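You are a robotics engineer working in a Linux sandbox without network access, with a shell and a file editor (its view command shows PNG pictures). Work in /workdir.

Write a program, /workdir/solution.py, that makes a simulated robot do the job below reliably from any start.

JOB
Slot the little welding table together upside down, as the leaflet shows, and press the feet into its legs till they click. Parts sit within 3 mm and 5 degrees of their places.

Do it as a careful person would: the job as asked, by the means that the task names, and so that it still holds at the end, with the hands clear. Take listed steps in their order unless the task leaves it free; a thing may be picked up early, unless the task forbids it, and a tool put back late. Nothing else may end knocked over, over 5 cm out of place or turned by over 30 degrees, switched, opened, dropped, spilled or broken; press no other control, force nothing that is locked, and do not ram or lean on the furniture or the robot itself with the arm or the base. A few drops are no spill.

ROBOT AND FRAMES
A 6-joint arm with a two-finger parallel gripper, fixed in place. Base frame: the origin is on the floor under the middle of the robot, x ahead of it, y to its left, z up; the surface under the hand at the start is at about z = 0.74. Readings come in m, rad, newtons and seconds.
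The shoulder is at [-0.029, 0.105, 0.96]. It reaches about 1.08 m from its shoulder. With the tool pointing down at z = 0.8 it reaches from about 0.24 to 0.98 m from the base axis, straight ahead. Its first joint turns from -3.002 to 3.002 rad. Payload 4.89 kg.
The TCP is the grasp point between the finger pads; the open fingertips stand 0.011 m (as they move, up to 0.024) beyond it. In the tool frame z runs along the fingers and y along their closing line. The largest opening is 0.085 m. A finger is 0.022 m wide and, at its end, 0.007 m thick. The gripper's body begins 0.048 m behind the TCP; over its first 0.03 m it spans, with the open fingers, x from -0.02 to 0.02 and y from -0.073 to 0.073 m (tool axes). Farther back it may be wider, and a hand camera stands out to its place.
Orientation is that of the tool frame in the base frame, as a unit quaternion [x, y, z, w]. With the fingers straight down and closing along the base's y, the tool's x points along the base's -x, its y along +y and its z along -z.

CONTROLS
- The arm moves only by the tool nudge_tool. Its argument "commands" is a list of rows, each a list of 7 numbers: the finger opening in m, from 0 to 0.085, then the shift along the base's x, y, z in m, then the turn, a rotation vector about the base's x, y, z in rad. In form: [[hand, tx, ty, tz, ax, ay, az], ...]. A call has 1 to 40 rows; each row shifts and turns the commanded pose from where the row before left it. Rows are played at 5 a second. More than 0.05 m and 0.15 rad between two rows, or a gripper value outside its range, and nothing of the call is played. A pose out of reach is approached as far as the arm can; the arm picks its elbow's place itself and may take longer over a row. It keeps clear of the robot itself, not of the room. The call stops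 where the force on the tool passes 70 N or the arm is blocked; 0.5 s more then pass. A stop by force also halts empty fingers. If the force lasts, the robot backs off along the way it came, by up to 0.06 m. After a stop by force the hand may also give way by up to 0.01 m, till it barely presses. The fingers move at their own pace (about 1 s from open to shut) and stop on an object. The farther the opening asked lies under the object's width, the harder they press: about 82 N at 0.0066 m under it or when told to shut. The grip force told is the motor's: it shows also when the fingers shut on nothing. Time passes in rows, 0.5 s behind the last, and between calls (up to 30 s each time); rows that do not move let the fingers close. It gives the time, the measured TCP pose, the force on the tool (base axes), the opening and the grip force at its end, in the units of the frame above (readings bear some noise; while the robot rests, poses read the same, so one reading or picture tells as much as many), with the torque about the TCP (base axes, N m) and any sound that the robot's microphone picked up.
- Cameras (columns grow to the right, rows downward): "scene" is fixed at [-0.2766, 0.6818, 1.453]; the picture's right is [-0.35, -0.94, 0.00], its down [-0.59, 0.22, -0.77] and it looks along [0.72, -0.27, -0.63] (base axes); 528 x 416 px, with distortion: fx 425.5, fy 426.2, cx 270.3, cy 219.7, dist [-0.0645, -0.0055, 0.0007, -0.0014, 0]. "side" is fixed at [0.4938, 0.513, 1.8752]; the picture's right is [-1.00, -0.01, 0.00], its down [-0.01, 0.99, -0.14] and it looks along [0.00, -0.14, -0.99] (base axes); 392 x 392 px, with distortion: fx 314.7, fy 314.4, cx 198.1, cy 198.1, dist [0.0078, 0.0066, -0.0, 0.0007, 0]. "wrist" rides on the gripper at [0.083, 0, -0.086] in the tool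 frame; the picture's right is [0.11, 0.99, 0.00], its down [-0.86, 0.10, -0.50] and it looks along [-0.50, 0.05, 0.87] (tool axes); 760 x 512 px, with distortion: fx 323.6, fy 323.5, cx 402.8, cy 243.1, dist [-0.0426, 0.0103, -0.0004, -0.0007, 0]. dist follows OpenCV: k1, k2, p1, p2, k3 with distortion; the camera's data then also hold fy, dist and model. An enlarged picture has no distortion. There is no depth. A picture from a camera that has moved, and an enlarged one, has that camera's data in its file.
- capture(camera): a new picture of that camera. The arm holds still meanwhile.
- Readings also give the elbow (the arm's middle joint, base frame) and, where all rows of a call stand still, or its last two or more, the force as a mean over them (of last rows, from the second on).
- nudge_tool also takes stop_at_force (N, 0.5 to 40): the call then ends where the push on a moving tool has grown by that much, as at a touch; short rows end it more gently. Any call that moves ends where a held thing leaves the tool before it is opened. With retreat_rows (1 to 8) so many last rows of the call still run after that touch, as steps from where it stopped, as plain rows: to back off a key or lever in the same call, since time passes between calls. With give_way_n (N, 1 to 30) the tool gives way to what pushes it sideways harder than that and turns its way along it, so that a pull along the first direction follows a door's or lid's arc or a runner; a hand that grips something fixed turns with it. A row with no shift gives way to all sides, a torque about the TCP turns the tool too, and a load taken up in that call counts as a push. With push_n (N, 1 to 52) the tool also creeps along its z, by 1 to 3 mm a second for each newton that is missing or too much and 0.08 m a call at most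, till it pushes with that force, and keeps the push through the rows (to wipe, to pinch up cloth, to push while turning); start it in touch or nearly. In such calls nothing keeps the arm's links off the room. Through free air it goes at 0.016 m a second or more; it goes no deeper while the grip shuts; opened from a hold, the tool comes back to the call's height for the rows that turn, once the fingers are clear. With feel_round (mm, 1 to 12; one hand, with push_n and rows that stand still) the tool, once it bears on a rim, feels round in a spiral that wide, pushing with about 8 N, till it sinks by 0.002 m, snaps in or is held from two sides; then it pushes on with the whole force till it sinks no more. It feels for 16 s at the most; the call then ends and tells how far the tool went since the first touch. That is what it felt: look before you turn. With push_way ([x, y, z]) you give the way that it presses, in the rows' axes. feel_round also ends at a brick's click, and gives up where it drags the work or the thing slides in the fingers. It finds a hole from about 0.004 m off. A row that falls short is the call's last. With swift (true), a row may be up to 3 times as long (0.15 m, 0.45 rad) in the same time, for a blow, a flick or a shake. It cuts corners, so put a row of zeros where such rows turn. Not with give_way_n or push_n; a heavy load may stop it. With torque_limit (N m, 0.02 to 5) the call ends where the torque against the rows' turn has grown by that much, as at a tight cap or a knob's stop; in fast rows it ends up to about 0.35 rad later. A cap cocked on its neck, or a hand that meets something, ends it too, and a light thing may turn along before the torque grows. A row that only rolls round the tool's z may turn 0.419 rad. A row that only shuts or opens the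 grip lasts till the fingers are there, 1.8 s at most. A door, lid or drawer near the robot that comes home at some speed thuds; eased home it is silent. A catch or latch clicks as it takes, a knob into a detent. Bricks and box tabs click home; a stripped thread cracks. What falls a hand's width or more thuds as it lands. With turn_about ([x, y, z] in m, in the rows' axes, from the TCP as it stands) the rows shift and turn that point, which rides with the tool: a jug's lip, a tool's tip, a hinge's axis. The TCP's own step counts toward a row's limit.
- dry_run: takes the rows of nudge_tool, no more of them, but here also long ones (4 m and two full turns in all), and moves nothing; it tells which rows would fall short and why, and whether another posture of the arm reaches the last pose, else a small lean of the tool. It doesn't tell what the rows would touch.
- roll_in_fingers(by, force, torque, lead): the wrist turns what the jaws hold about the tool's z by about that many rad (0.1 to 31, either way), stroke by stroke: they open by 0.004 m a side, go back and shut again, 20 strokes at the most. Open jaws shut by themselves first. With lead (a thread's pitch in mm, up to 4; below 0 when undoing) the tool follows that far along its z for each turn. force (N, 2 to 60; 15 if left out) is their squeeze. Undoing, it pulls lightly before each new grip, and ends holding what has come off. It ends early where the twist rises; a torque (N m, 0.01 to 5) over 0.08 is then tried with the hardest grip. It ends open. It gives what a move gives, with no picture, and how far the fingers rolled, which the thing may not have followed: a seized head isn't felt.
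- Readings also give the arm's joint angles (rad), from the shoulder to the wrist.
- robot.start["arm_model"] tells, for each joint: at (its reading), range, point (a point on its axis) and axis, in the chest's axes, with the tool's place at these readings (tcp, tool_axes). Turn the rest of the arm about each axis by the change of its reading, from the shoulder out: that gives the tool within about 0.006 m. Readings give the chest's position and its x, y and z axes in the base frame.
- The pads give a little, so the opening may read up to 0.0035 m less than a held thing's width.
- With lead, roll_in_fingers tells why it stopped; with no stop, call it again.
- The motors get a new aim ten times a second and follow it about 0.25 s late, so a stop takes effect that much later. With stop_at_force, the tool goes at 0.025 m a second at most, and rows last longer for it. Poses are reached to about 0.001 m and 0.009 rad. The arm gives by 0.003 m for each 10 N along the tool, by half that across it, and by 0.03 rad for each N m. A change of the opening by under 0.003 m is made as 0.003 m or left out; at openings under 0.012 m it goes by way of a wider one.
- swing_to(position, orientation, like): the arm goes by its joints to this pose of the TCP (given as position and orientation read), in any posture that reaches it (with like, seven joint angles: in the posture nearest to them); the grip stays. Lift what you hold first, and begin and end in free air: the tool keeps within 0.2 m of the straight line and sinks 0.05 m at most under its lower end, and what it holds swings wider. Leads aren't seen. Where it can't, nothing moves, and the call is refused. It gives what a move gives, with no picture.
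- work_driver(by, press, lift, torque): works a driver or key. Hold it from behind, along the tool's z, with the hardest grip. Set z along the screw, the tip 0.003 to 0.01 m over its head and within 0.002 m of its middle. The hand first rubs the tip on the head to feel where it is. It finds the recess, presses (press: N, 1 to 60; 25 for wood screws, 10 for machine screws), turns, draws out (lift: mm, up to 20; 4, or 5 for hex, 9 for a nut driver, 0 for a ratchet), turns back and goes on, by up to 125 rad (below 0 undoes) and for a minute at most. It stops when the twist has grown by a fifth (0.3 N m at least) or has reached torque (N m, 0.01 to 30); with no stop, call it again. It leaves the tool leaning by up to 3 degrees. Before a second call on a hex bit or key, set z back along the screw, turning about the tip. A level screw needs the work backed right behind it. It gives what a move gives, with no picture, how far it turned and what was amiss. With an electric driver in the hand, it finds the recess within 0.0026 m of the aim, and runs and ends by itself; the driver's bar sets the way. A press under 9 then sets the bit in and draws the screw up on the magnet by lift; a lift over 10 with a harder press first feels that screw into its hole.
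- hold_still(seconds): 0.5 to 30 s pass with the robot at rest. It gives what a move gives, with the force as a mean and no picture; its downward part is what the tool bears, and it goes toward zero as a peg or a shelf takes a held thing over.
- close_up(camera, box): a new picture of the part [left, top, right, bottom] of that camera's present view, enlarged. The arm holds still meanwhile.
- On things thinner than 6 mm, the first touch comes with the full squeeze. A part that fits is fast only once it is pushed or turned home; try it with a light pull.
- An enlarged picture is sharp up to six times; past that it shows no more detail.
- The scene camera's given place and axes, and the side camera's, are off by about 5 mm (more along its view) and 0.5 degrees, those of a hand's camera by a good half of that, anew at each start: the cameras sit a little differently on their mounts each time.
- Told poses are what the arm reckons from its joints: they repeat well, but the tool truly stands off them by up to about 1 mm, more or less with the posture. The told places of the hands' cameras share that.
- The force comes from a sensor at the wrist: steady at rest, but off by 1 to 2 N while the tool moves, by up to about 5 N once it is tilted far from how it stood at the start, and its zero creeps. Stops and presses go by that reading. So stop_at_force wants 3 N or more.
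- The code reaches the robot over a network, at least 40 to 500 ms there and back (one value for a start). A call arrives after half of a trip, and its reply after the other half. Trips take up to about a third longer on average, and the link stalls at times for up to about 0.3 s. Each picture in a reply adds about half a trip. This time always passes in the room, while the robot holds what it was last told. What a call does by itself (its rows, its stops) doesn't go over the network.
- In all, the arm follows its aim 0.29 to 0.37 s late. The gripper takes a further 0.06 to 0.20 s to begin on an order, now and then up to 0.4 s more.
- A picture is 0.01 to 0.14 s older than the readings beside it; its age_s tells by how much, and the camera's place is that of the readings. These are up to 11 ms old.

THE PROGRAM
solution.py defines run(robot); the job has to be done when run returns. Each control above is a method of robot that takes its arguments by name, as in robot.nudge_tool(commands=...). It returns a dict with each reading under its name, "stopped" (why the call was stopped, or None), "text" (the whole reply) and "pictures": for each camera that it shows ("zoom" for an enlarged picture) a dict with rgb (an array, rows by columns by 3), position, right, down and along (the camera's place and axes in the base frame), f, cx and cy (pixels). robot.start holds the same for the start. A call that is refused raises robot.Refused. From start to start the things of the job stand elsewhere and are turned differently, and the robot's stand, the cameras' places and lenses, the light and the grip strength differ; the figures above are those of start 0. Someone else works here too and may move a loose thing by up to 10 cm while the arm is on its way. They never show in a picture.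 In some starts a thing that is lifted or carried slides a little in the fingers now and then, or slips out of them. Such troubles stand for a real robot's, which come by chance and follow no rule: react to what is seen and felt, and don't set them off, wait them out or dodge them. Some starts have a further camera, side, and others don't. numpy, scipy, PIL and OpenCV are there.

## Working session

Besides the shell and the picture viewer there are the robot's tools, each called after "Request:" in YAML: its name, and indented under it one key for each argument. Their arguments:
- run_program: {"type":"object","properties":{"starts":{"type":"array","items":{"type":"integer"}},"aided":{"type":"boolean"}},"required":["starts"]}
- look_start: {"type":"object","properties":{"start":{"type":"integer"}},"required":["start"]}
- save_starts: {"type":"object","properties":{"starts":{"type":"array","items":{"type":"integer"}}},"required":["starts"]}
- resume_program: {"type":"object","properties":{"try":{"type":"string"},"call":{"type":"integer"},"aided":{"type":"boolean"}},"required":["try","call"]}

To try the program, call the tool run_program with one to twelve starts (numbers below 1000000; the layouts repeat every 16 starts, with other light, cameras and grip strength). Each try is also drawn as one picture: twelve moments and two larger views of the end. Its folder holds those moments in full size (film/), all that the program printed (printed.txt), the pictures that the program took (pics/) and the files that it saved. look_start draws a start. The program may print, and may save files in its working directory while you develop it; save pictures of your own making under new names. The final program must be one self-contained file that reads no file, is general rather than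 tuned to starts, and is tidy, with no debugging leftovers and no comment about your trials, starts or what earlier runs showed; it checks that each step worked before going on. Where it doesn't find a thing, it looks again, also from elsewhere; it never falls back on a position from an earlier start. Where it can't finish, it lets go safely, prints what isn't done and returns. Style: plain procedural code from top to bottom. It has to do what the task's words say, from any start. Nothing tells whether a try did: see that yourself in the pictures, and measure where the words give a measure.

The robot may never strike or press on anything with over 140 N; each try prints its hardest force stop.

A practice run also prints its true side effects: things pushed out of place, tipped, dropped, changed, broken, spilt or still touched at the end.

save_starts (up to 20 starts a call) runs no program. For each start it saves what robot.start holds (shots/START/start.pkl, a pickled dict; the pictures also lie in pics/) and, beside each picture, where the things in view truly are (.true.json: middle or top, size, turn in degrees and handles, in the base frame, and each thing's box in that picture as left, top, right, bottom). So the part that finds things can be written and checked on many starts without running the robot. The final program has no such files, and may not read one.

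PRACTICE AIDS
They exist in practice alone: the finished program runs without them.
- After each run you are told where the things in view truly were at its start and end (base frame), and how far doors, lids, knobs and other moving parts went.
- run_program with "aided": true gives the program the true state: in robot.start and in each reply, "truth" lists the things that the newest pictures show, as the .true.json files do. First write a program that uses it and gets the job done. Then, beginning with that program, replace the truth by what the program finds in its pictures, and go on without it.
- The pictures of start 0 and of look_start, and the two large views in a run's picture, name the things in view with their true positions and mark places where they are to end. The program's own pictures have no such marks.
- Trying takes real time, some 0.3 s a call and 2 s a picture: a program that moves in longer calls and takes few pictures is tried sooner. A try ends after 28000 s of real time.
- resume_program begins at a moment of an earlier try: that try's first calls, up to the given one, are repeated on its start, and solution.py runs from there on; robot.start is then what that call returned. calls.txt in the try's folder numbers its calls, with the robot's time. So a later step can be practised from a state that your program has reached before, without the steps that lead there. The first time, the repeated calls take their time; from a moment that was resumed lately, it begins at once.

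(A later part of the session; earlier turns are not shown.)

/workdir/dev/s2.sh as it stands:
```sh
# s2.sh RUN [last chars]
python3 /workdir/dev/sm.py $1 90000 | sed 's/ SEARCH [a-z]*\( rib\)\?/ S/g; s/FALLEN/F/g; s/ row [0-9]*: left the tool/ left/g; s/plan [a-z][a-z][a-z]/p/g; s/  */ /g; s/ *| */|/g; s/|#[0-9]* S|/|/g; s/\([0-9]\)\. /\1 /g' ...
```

Request:
run_program:
  starts: [112,113,115,119,123,124]
  aided: true

```text
start 112: the program ran to its end; ended at 1110 s after 457 calls; force stops 0; side effects: none; picture: runs/027_start112/film.png
truly, at the start (base frame, m): long rib middle [0.298, 0.649, 0.767], turned -56.0 degrees; cross rib middle [0.64, 0.256, 0.771], turned -56.0 degrees; table leg middle [0.45, 0.839, 0.799], turned -50.0 degrees; long rib middle [0.336, 0.669, 0.767], turned -56.0 degrees; cross rib middle [0.663, 0.221, 0.771], turned -56.0 degrees; table leg middle [0.538, 0.771, 0.799], turned -72.0 degrees; long rib middle [0.369, 0.696, 0.767], turned -56.0 degrees; cross rib middle [0.687, 0.186, 0.771], turned -56.0 degrees; table leg middle [0.484, 0.71, 0.799], turned -99.0 degrees; long rib middle [0.4, 0.725, 0.767], turned -56.0 degrees; cross rib middle [0.711, 0.151, 0.771], turned -56.0 degrees; table leg middle [0.538, 0.716, 0.799], turned -90.0 degrees; rubber foot middle [0.57, 0.106, 0.753], turned -139.0 degrees; rubber foot middle [0.847, 0.292, 0.753], turned -128.0 degrees; rubber foot middle [0.468, 0.272, 0.753], turned -39.0 degrees; rubber foot middle [0.883, 0.201, 0.753], turned -137.0 degrees
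truly, at the end (base frame, m): long rib middle [0.569, 0.412, 0.762], turned 146.0 degrees; cross rib middle [0.531, 0.497, 0.766], turned -34.0 degrees; table leg middle [0.713, 0.451, 0.807], turned -34.0 degrees; long rib middle [0.551, 0.386, 0.762], turned 146.0 degrees; cross rib middle [0.505, 0.515, 0.766], turned -34.0 degrees; table leg middle [0.64, 0.345, 0.807], turned -34.0 degrees; long rib middle [0.624, 0.492, 0.762], turned 146.0 degrees; cross rib middle [0.663, 0.406, 0.766], turned -34.0 degrees; table leg middle [0.481, 0.453, 0.807], turned -34.0 degrees; long rib middle [0.642, 0.518, 0.762], turned 145.0 degrees; cross rib middle [0.689, 0.388, 0.766], turned -34.0 degrees; table leg middle [0.554, 0.56, 0.807], turned -124.0 degrees; rubber foot middle [0.554, 0.56, 0.868], turned -88.0 degrees; rubber foot middle [0.64, 0.345, 0.868], turned -88.0 degrees; rubber foot middle [0.481, 0.453, 0.868], turned -6.0 degrees; rubber foot middle [0.713, 0.451, 0.868], turned -83.0 degrees

start 113: the program ran to its end; ended at 3318 s after 1242 calls; force stops 0; side effects: none; picture: runs/027_start113/film.png
truly, at the start (base frame, m): long rib middle [0.27, 0.598, 0.76], turned -55.0 degrees; cross rib middle [0.616, 0.21, 0.764], turned -55.0 degrees; table leg middle [0.438, 0.809, 0.792], turned -50.0 degrees; long rib middle [0.305, 0.623, 0.76], turned -55.0 degrees; cross rib middle [0.64, 0.175, 0.764], turned -55.0 degrees; table leg middle [0.555, 0.648, 0.792], turned -36.0 degrees; long rib middle [0.34, 0.647, 0.76], turned -55.0 degrees; cross rib middle [0.664, 0.14, 0.764], turned -55.0 degrees; table leg middle [0.455, 0.711, 0.792], turned -61.0 degrees; long rib middle [0.375, 0.671, 0.76], turned -55.0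 degrees; cross rib middle [0.688, 0.105, 0.764], turned -55.0 degrees; table leg middle [0.487, 0.602, 0.792], turned -25.0 degrees; rubber foot middle [0.831, 0.131, 0.745], turned 149.0 degrees; rubber foot middle [0.82, 0.035, 0.745], turned 169.0 degrees; rubber foot middle [0.482, 0.121, 0.745], turned -173.0 degrees; rubber foot middle [0.714, 0.312, 0.745], turned 83.0 degrees
truly, at the end (base frame, m): long rib middle [0.551, 0.386, 0.755], turned 143.0 degrees; cross rib middle [0.515, 0.474, 0.759], turned -36.0 degrees; table leg middle [0.541, 0.536, 0.8], turned -36.0 degrees; long rib middle [0.628, 0.491, 0.755], turned 144.0 degrees; cross rib middle [0.489, 0.493, 0.759], turned -36.0 degrees; table leg middle [0.463, 0.431, 0.8], turned -36.0 degrees; long rib middle [0.609, 0.465, 0.755], turned 144.0 degrees; cross rib middle [0.645, 0.378, 0.759], turned -36.0 degrees; table leg middle [0.696, 0.421, 0.8], turned -36.0 degrees; long rib middle [0.532, 0.36, 0.755], turned -36.0 degrees; cross rib middle [0.671, 0.358, 0.759], turned -36.0 degrees; table leg middle [0.62, 0.315, 0.8], turned -127.0 degrees; rubber foot middle [0.541, 0.536, 0.862], turned -151.0 degrees; rubber foot middle [0.463, 0.431, 0.862], turned -126.0 degrees; rubber foot middle [0.504, 0.249, 0.748], turned 168.0 degrees; rubber foot middle [0.714, 0.312, 0.745], turned 83.0 degrees
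Stopped: a foot could not be put into its place.
Not done: foot, 2 of 4 not fitted.

start 115: the program ran to its end; ended at 806 s after 390 calls; force stops 0; side effects: none; picture: runs/027_start115/film.png
truly, at the start (base frame, m): long rib middle [0.384, 0.67, 0.776], turned -50.0 degrees; cross rib middle [0.763, 0.313, 0.78], turned -50.0 degrees; table leg middle [0.561, 0.885, 0.807], turned -32.0 degrees; long rib middle [0.416, 0.697, 0.776], turned -50.0 degrees; cross rib middle [0.79, 0.281, 0.78], turned -50.0 degrees; table leg middle [0.637, 0.818, 0.807], turned -54.0 degrees; long rib middle [0.448, 0.724, 0.776], turned -50.0 degrees; cross rib middle [0.817, 0.249, 0.78], turned -50.0 degrees; table leg middle [0.576, 0.789, 0.807], turned -54.0 degrees; long rib middle [0.48, 0.751, 0.776], turned -50.0 degrees; cross rib middle [0.844, 0.217, 0.78], turned -50.0 degrees; table leg middle [0.599, 0.667, 0.807], turned -48.0 degrees; rubber foot middle [0.571, 0.334, 0.761], turned -73.0 degrees; rubber foot middle [0.832, 0.1, 0.761], turned -52.0 degrees; rubber foot middle [0.87, 0.175, 0.761], turned 162.0 degrees; rubber foot middle [0.864, 0.419, 0.761], turned -75.0 degrees
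truly, at the end (base frame, m): long rib middle [0.624, 0.427, 0.771], turned 158.0 degrees; cross rib middle [0.567, 0.501, 0.775], turned -22.0 degrees; table leg middle [0.707, 0.377, 0.815], turned -112.0 degrees; long rib middle [0.612, 0.398, 0.771], turned 158.0 degrees; cross rib middle [0.538, 0.513, 0.775], turned -22.0 degrees; table leg middle [0.753, 0.497, 0.815], turned -112.0 degrees; long rib middle [0.659, 0.517, 0.771], turned 158.0 degrees; cross rib middle [0.715, 0.443, 0.775], turned -22.0 degrees; table leg middle [0.576, 0.567, 0.815], turned -21.0 degrees; long rib middle [0.671, 0.546, 0.771], turned 158.0 degrees; cross rib middle [0.745, 0.431, 0.775], turned -22.0 degrees; table leg middle [0.529, 0.448, 0.815], turned -22.0 degrees; rubber foot middle [0.707, 0.377, 0.876], turned -124.0 degrees; rubber foot middle [0.529, 0.448, 0.876], turned 17.0 degrees; rubber foot middle [0.753, 0.497, 0.876], turned -105.0 degrees; rubber foot middle [0.576, 0.567, 0.876], turned -33.0 degrees

start 119: the program ran to its end; ended at 1317 s after 560 calls; force stops 0; side effects: ts foot2 on the floor; picture: runs/027_start119/film.png
truly, at the start (base frame, m): long rib middle [0.241, 0.714, 0.774], turned -49.0 degrees; cross rib middle [0.629, 0.357, 0.777], turned -49.0 degrees; table leg middle [0.314, 0.957, 0.801], turned -89.0 degrees; long rib middle [0.269, 0.739, 0.774], turned -49.0 degrees; cross rib middle [0.654, 0.329, 0.777], turned -49.0 degrees; table leg middle [0.447, 0.848, 0.801], turned -35.0 degrees; long rib middle [0.297, 0.763, 0.774], turned -49.0 degrees; cross rib middle [0.678, 0.301, 0.777], turned -49.0 degrees; table leg middle [0.501, 0.805, 0.801], turned -89.0 degrees; long rib middle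 [0.325, 0.788, 0.774], turned -49.0 degrees; cross rib middle [0.703, 0.273, 0.777], turned -49.0 degrees; table leg middle [0.384, 0.635, 0.801], turned -64.0 degrees; rubber foot middle [0.726, 0.509, 0.761], turned 89.0 degrees; rubber foot middle [0.467, 0.333, 0.761], turned -66.0 degrees; rubber foot middle [0.628, 0.14, 0.761], turned -37.0 degrees; rubber foot middle [0.844, 0.268, 0.761], turned 150.0 degrees
truly, at the end (base frame, m): long rib middle [0.535, 0.56, 0.769], turned 157.0 degrees; cross rib middle [0.487, 0.627, 0.772], turned -23.0 degrees; table leg middle [0.652, 0.617, 0.809], turned -113.0 degrees; long rib middle [0.524, 0.534, 0.769], turned 157.0 degrees; cross rib middle [0.462, 0.638, 0.772], turned -23.0 degrees; table leg middle [0.608, 0.514, 0.809], turned -23.0 degrees; long rib middle [0.569, 0.638, 0.769], turned 157.0 degrees; cross rib middle [0.617, 0.571, 0.772], turned -23.0 degrees; table leg middle [0.497, 0.685, 0.809], turned -113.0 degrees; long rib middle [0.58, 0.664, 0.769], turned 157.0 degrees; cross rib middle [0.643, 0.56, 0.772], turned -23.0 degrees; table leg middle [0.452, 0.58, 0.809], turned -23.0 degrees; rubber foot middle [0.452, 0.58, 0.862], turned 125.0 degrees; rubber foot middle [0.608, 0.514, 0.862], turned -38.0 degrees; rubber foot middle [0.506, 0.328, 0.023], turned -116.0 degrees; rubber foot middle [0.497, 0.685, 0.862], turned -164.0 degrees
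Stopped: a foot cannot be got at.
Not done: foot, 1 of 4 not fitted.

start 123: the program ran to its end; ended at 1300 s after 567 calls; force stops 0; side effects: none; picture: runs/027_start123/film.png
truly, at the start (base frame, m): long rib middle [0.316, 0.593, 0.759], turned -55.0 degrees; cross rib middle [0.66, 0.199, 0.762], turned -55.0 degrees; table leg middle [0.407, 0.791, 0.788], turned -36.0 degrees; long rib middle [0.349, 0.616, 0.759], turned -55.0 degrees; cross rib middle [0.683, 0.166, 0.762], turned -55.0 degrees; table leg middle [0.444, 0.686, 0.788], turned -65.0 degrees; long rib middle [0.382, 0.639, 0.759], turned -55.0 degrees; cross rib middle [0.706, 0.133, 0.762], turned -55.0 degrees; table leg middle [0.571, 0.699, 0.788], turned -81.0 degrees; long rib middle [0.415, 0.661, 0.759], turned -55.0 degrees; cross rib middle [0.729, 0.1, 0.762], turned -55.0 degrees; table leg middle [0.629, 0.59, 0.788], turned -35.0 degrees; rubber foot middle [0.754, 0.377, 0.745], turned -127.0 degrees; rubber foot middle [0.802, 0.24, 0.745], turned -160.0 degrees; rubber foot middle [0.983, 0.244, 0.745], turned -164.0 degrees; rubber foot middle [0.571, 0.038, 0.745], turned 172.0 degrees
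truly, at the end (base frame, m): long rib middle [0.517, 0.393, 0.754], turned -110.0 degrees; cross rib middle [0.586, 0.449, 0.757], turned -110.0 degrees; table leg middle [0.535, 0.485, 0.797], turned -20.0 degrees; long rib middle [0.489, 0.404, 0.754], turned -110.0 degrees; cross rib middle [0.597, 0.478, 0.757], turned -110.0 degrees; table leg middle [0.65, 0.443, 0.797], turned -20.0 degrees; long rib middle [0.604, 0.362, 0.754], turned -110.0 degrees; cross rib middle [0.534, 0.306, 0.757], turned -110.0 degrees; table leg middle [0.472, 0.313, 0.797], turned -110.0 degrees; long rib middle [0.632, 0.351, 0.754], turned -110.0 degrees; cross rib middle [0.524, 0.277, 0.757], turned -110.0 degrees; table leg middle [0.588, 0.271, 0.797], turned -110.0 degrees; rubber foot middle [0.472, 0.313, 0.854], turned 150.0 degrees; rubber foot middle [0.535, 0.485, 0.854], turned -99.0 degrees; rubber foot middle [0.588, 0.271, 0.854], turned 172.0 degrees; rubber foot middle [0.65, 0.443, 0.854], turned -99.0 degrees

start 124: the program ran to its end; ended at 2298 s after 818 calls; force stops 0; side effects: none; picture: runs/027_start124/film.png
truly, at the start (base frame, m): long rib middle [0.192, 0.631, 0.763], turned -45.0 degrees; cross rib middle [0.605, 0.304, 0.767], turned -45.0 degrees; table leg middle [0.209, 0.856, 0.791], turned -41.0 degrees; long rib middle [0.219, 0.658, 0.763], turned -45.0 degrees; cross rib middle [0.631, 0.277, 0.767], turned -45.0 degrees; table leg middle [0.366, 0.842, 0.791], turned -64.0 degrees; long rib middle [0.246, 0.685, 0.763], turned -45.0 degrees; cross rib middle [0.658, 0.251, 0.767], turned -45.0 degrees; table leg middle [0.357, 0.715, 0.791], turned -2.0 degrees; long rib middle [0.272, 0.712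, 0.763], turned -45.0 degrees; cross rib middle [0.685, 0.224, 0.767], turned -45.0 degrees; table leg middle [0.427, 0.674, 0.791], turned 9.0 degrees; rubber foot middle [0.413, 0.312, 0.75], turned -163.0 degrees; rubber foot middle [0.719, 0.421, 0.75], turned -169.0 degrees; rubber foot middle [0.642, 0.406, 0.75], turned 151.0 degrees; rubber foot middle [0.543, 0.289, 0.75], turned -156.0 degrees
truly, at the end (base frame, m): long rib middle [0.483, 0.495, 0.758], turned 128.0 degrees; cross rib middle [0.474, 0.578, 0.762], turned -52.0 degrees; table leg middle [0.241, 0.904, 0.751], turned -37.0 degrees; long rib middle [0.461, 0.478, 0.758], turned 127.0 degrees; cross rib middle [0.457, 0.601, 0.762], turned -52.0 degrees; table leg middle [0.511, 0.624, 0.799], turned -53.0 degrees; long rib middle [0.552, 0.548, 0.758], turned -52.0 degrees; cross rib middle [0.562, 0.464, 0.762], turned -53.0 degrees; table leg middle [0.42, 0.554, 0.799], turned -52.0 degrees; long rib middle [0.575, 0.565, 0.758], turned -52.0 degrees; cross rib middle [0.579, 0.441, 0.762], turned -52.0 degrees; table leg middle [0.524, 0.417, 0.799], turned 37.0 degrees; rubber foot middle [0.413, 0.312, 0.75], turned -163.0 degrees; rubber foot middle [0.719, 0.421, 0.75], turned -169.0 degrees; rubber foot middle [0.641, 0.407, 0.75], turned 148.0 degrees; rubber foot middle [0.534, 0.28, 0.75], turned -158.0 degrees
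Stopped: a leg was not found.
Not done: leg, 1 of 4 not fitted.
Not done: foot, 4 of 4 not fitted.
```

```bash
cd /workdir; sh dev/s2.sh 027 300
```

```text
027_start112 plans 18 grip 61.4 clicks 4|#103 0.012 0.1 {'heard': 'thud'}|#104 LOST long rib 0.17|#119 F 0.83 0.3 -0.6 -0.5 101.|#125 EDGE -5.87|#130 SHIFTED True 0|#145 F 0.91 -0.1 0.3 0.2 90.|#151 EDGE -5.99|#158 TIPPED 0.00|#162 REGRIP 12.58|#456 DONE|#457 FINAL 0.5 0.9 0.3 0 
027_start113 plans 35 grip 64.3 clicks 2|...1.4 -0.7 5.4 81.0|#1209 pushed foo 7.5001|#1212 hand foo 0.48 x0.4 z0.5 p8 T1.0 -2.1 5.7 80.0|#1214 pushed foo 8.203|#1217 hand foo 0.43 x-0.6 z-0.7 p-6 T2.1 -1.4 6.2 80.0|#1219 pushed foo 7.29|#1220 PUTBACK foot 0.18|#1237 F 0.80 -1.2 -2.3 2.9 59.|#1237 TROUBLE a foot could not be put into its place
027_start115 plans 16 grip 93.5 clicks 4|#389 DONE|#390 FINAL 1.1 0.9 1 0 
027_start119 plans 20 grip 69.4 clicks 3|#216 left|#216 LOST cross rib 0.08|#347 LOST leg 0.14|#372 LOST leg 0.14|#442 0.0343 0.0 {'heard': 'thud'}|#443 0.0175 0.1 {'heard': 'thud'}|#443 LOST foot 0.08|#491 LOST foot 0.11|#555 TROUBLE a foot cannot be got at
027_start123 plans 20 grip 33.7 clicks 4|...ushed foo -2.933|#359 NOCLICK -2.5 0.8 18.9|#404 NOCLICK -1.5 -1.0 19.1|#439 LOST foot 0.12|#454 F 0.90 1.2 1 0.2 160.|#454 p -1.36 0.43 -9|#465 SHIFTED True 0|#480 F 0.86 -0.9 0.3 -0.6 90.|#480 p 0.78 0.89 -16|#499 NOCLICK -2.5 0.3 24.5|#542 NOCLICK -2.1 -0.2 18.4|#566 DONE|#567 FINAL 0.9 1.4 0.7 0 
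027_start124 plans 25 grip 22.1 clicks 0|...look cro 0.0 0.0 -0.0 0.0|#488 look cro 0.0 3.0 -0.0 -0.2|#499 WIDER|#564 F 0.74 0.1 0.6 -3.6 0.|#566 look cro 1.0 0.3 0.4 -2.2|#575 REGRIP 0.98|#620 LOST leg 0.14|#654 look leg 0.2 -1.7 2.6 2.2|#656 look leg 0.1 -1.8 -0.0 -0.9|#658 look leg 0.1 0.1 2.4 0.1|#669 WIDER|#813 TROUBLE a leg was not found
```

```bash
cd /workdir; ls; ls dev | head -80; wc dev/p1.py dev/p2.py dev/p3.py; cat dev/mk.sh; cat dev/mksab.sh; cat dev/s2.sh; cat dev/lg.sh; cat dev/hook.py 2>/dev/null | head -80
```

```text
__pycache__
dev
pics
runs
shots
solution.py
start0
a.png
b.png
bak4_p1.txt
bak4_p2.txt
bak4_p3.txt
base.py
ed.py
f.txt
foot.png
hook.py
leg.png
lg.sh
lib.py
m_lay.png
m_scene.png
m_side.png
m_wrist.png
mk.sh
mksab.sh
mont.py
old_p2.txt
old_p3.txt
p1.py
p2.py
p3.py
plot.py
res.py
s2.sh
sab.py
sets_foot.pkl
sets_leg.pkl
sets_rib.pkl
sm.py
summ.py
summ.txt
t1.py
t10.py
t11.py
t12.py
t13.py
t14.py
t15.py
t16.py
t2.py
t3.py
t4.py
t5.py
t6.py
t7.py
t8.py
t9.py
tl.sh
v.py
x1.py
x2.py
x3.py
x4.py
  701  4027 31100 dev/p1.py
  266  1639 13533 dev/p2.py
  643  3746 30123 dev/p3.py
 1610  9412 74756 total
cd /workdir && cat dev/p[0-9].py dev/hook.py > solution.py && python3 -m py_compile solution.py
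# mksab.sh "kinds" prob seed
cd /workdir && sh dev/mk.sh && echo "SAB=[$1];PROB=$2;SEED=$3" >> solution.py && cat dev/sab.py >> solution.py
# s2.sh RUN [last chars]
python3 /workdir/dev/sm.py $1 90000 | sed 's/ SEARCH [a-z]*\( rib\)\?/ S/g; s/FALLEN/F/g; s/ row [0-9]*: left the tool/ left/g; s/plan [a-z][a-z][a-z]/p/g; s/  */ /g; s/ *| */|/g; s/|#[0-9]* S|/|/g; s/\([0-9]\)\. /\1 /g' | awk -v n=${2:-900} '{i=index($0,"|"); h=substr($0,1,i); r=substr($0,i+1); if(length(r)>n) r="..." substr(r,length(r)-n); print h r}'
# log lines of calls A..B
awk -v a=$2 -v b=$3 '/^  #/{n=substr($1,2)+0} n>=a&&n<=b' /workdir/runs/$1/log.txt | tr -s ' ' | tr -d ',' | cut -c1-${4:-140}

# ---- debugging hooks
import pickle as _pk, time as _tm, traceback as _tb
np.set_printoptions(precision=2,suppress=True,linewidth=200)
_V=[];_L=[];_X={}
def log(*a):
    if a: _L.append(' '.join(str(np.round(x,4)) if isinstance(x,(float,np.floating)) else str(x) for x in a))
class _R:
    def __init__(s,r): s._r=r;s.start=r.start;s.Refused=r.Refused;s.n=0
    def __getattr__(s,k):
        def f(**kw):
            r=getattr(s._r,k)(**kw);s.n+=1;_X['n']=s.n;_X['truth']=r.get('truth')
            if 'position' in r:
                ex={a:b for a,b in r.items() if a not in('stopped','text','clock','position','orientation','ft_force','ft_torque','grip_width','finger_force','joint angles','elbow',"joints allow a turn about the tool's z of",'chest position','chest axes','truth','pictures','mean force') and not a.startswith('stopped in')}
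                log(f'  #{s.n}',r['clock'],len(kw.get('commands',[])),r['position'],r['ft_force'],r['ft_torque'],r['grip_width'],r['finger_force'],(r['stopped'] or '')[:110].replace('the force on the tool changed by as much as was asked; the commanded pose now lies on the ','F '),ex or '')
            return r
        return f
_mv=make_view
def make_view(arm,picture):
    v=_mv(arm,picture);_X['arm']=arm
    _V.append(dict(n=_X.get('n'),pic={k:x for k,x in picture.items() if k!='rgb'},grip=arm.reading['grip_width'],truth=_X.get('truth')));log(f'  #{_X.get("n")} picture')
    v.n=_X.get('n');return v
_cal=calibrate
def calibrate(arm,bench,views,reaches):
    r=_cal(arm,bench,views,reaches);_X['bench']=bench
    log('calib',len(views),r,bench.plate[:3,3]*1000,np.degrees(heading(bench.plate[:3,0])),bench.plate[:2,2]*1000,bench.scale,arm.mount_error[:3,3]*1000,turn_between(np.eye(4),arm.mount_error)*1000);return r
def truth_near(kind,frame,bench):
    c=apply(frame,kind.box.mean(1)*bench.scale);T=[t for t in _X.get('truth') or [] if kind.name in t['name']]
    if not T: return ''
    t=min(T,key=lambda t:np.linalg.norm(t['centre']-c));return np.r_[(t['centre']-c)@frame[:3,:3]*1000,t['tilt']].round(1)
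def final_check(bench):
    if _X.get('truth'):
        E=np.array([truth_near(p.kind,p.frame,bench) for p in bench.placed]);E[:,3]=np.minimum(E[:,3],180-E[:,3]);log('FINAL',np.abs(E).max(0))
import copy as _cp
_S={}
def _snap(bench): _S[_X.get('n')]=_pk.dumps({k:v for k,v in vars(bench).items()})
_pp=work_on_seat
def work_on_seat(arm,bench,*a):
    _snap(bench);return _pp(arm,bench,*a)
_se=search
def search(arm,bench,kind,place):
    _snap(bench);return _se(arm,bench,kind,place)
_run=run
def run(robot):
    t=_tm.process_time()
    robot=_R(robot)
    try: _run(robot)
    except Exception: log(_tb.format_exc());print(_tb.format_exc()[-60:])
    finally:
        log('cpu',_tm.process_time()-t)
        a=_X.get('arm');b=_X.get('bench')
        _pk.dump(dict(snaps=_S,views=_V,start=robot.start,err=a and a.mount_error,bench=b and {k:v for k,v in vars(b).items() if k!='views'}),open('dbg.pkl','wb'))
        open('log.txt','w').write('\n'.join(_L)+'\n')
```

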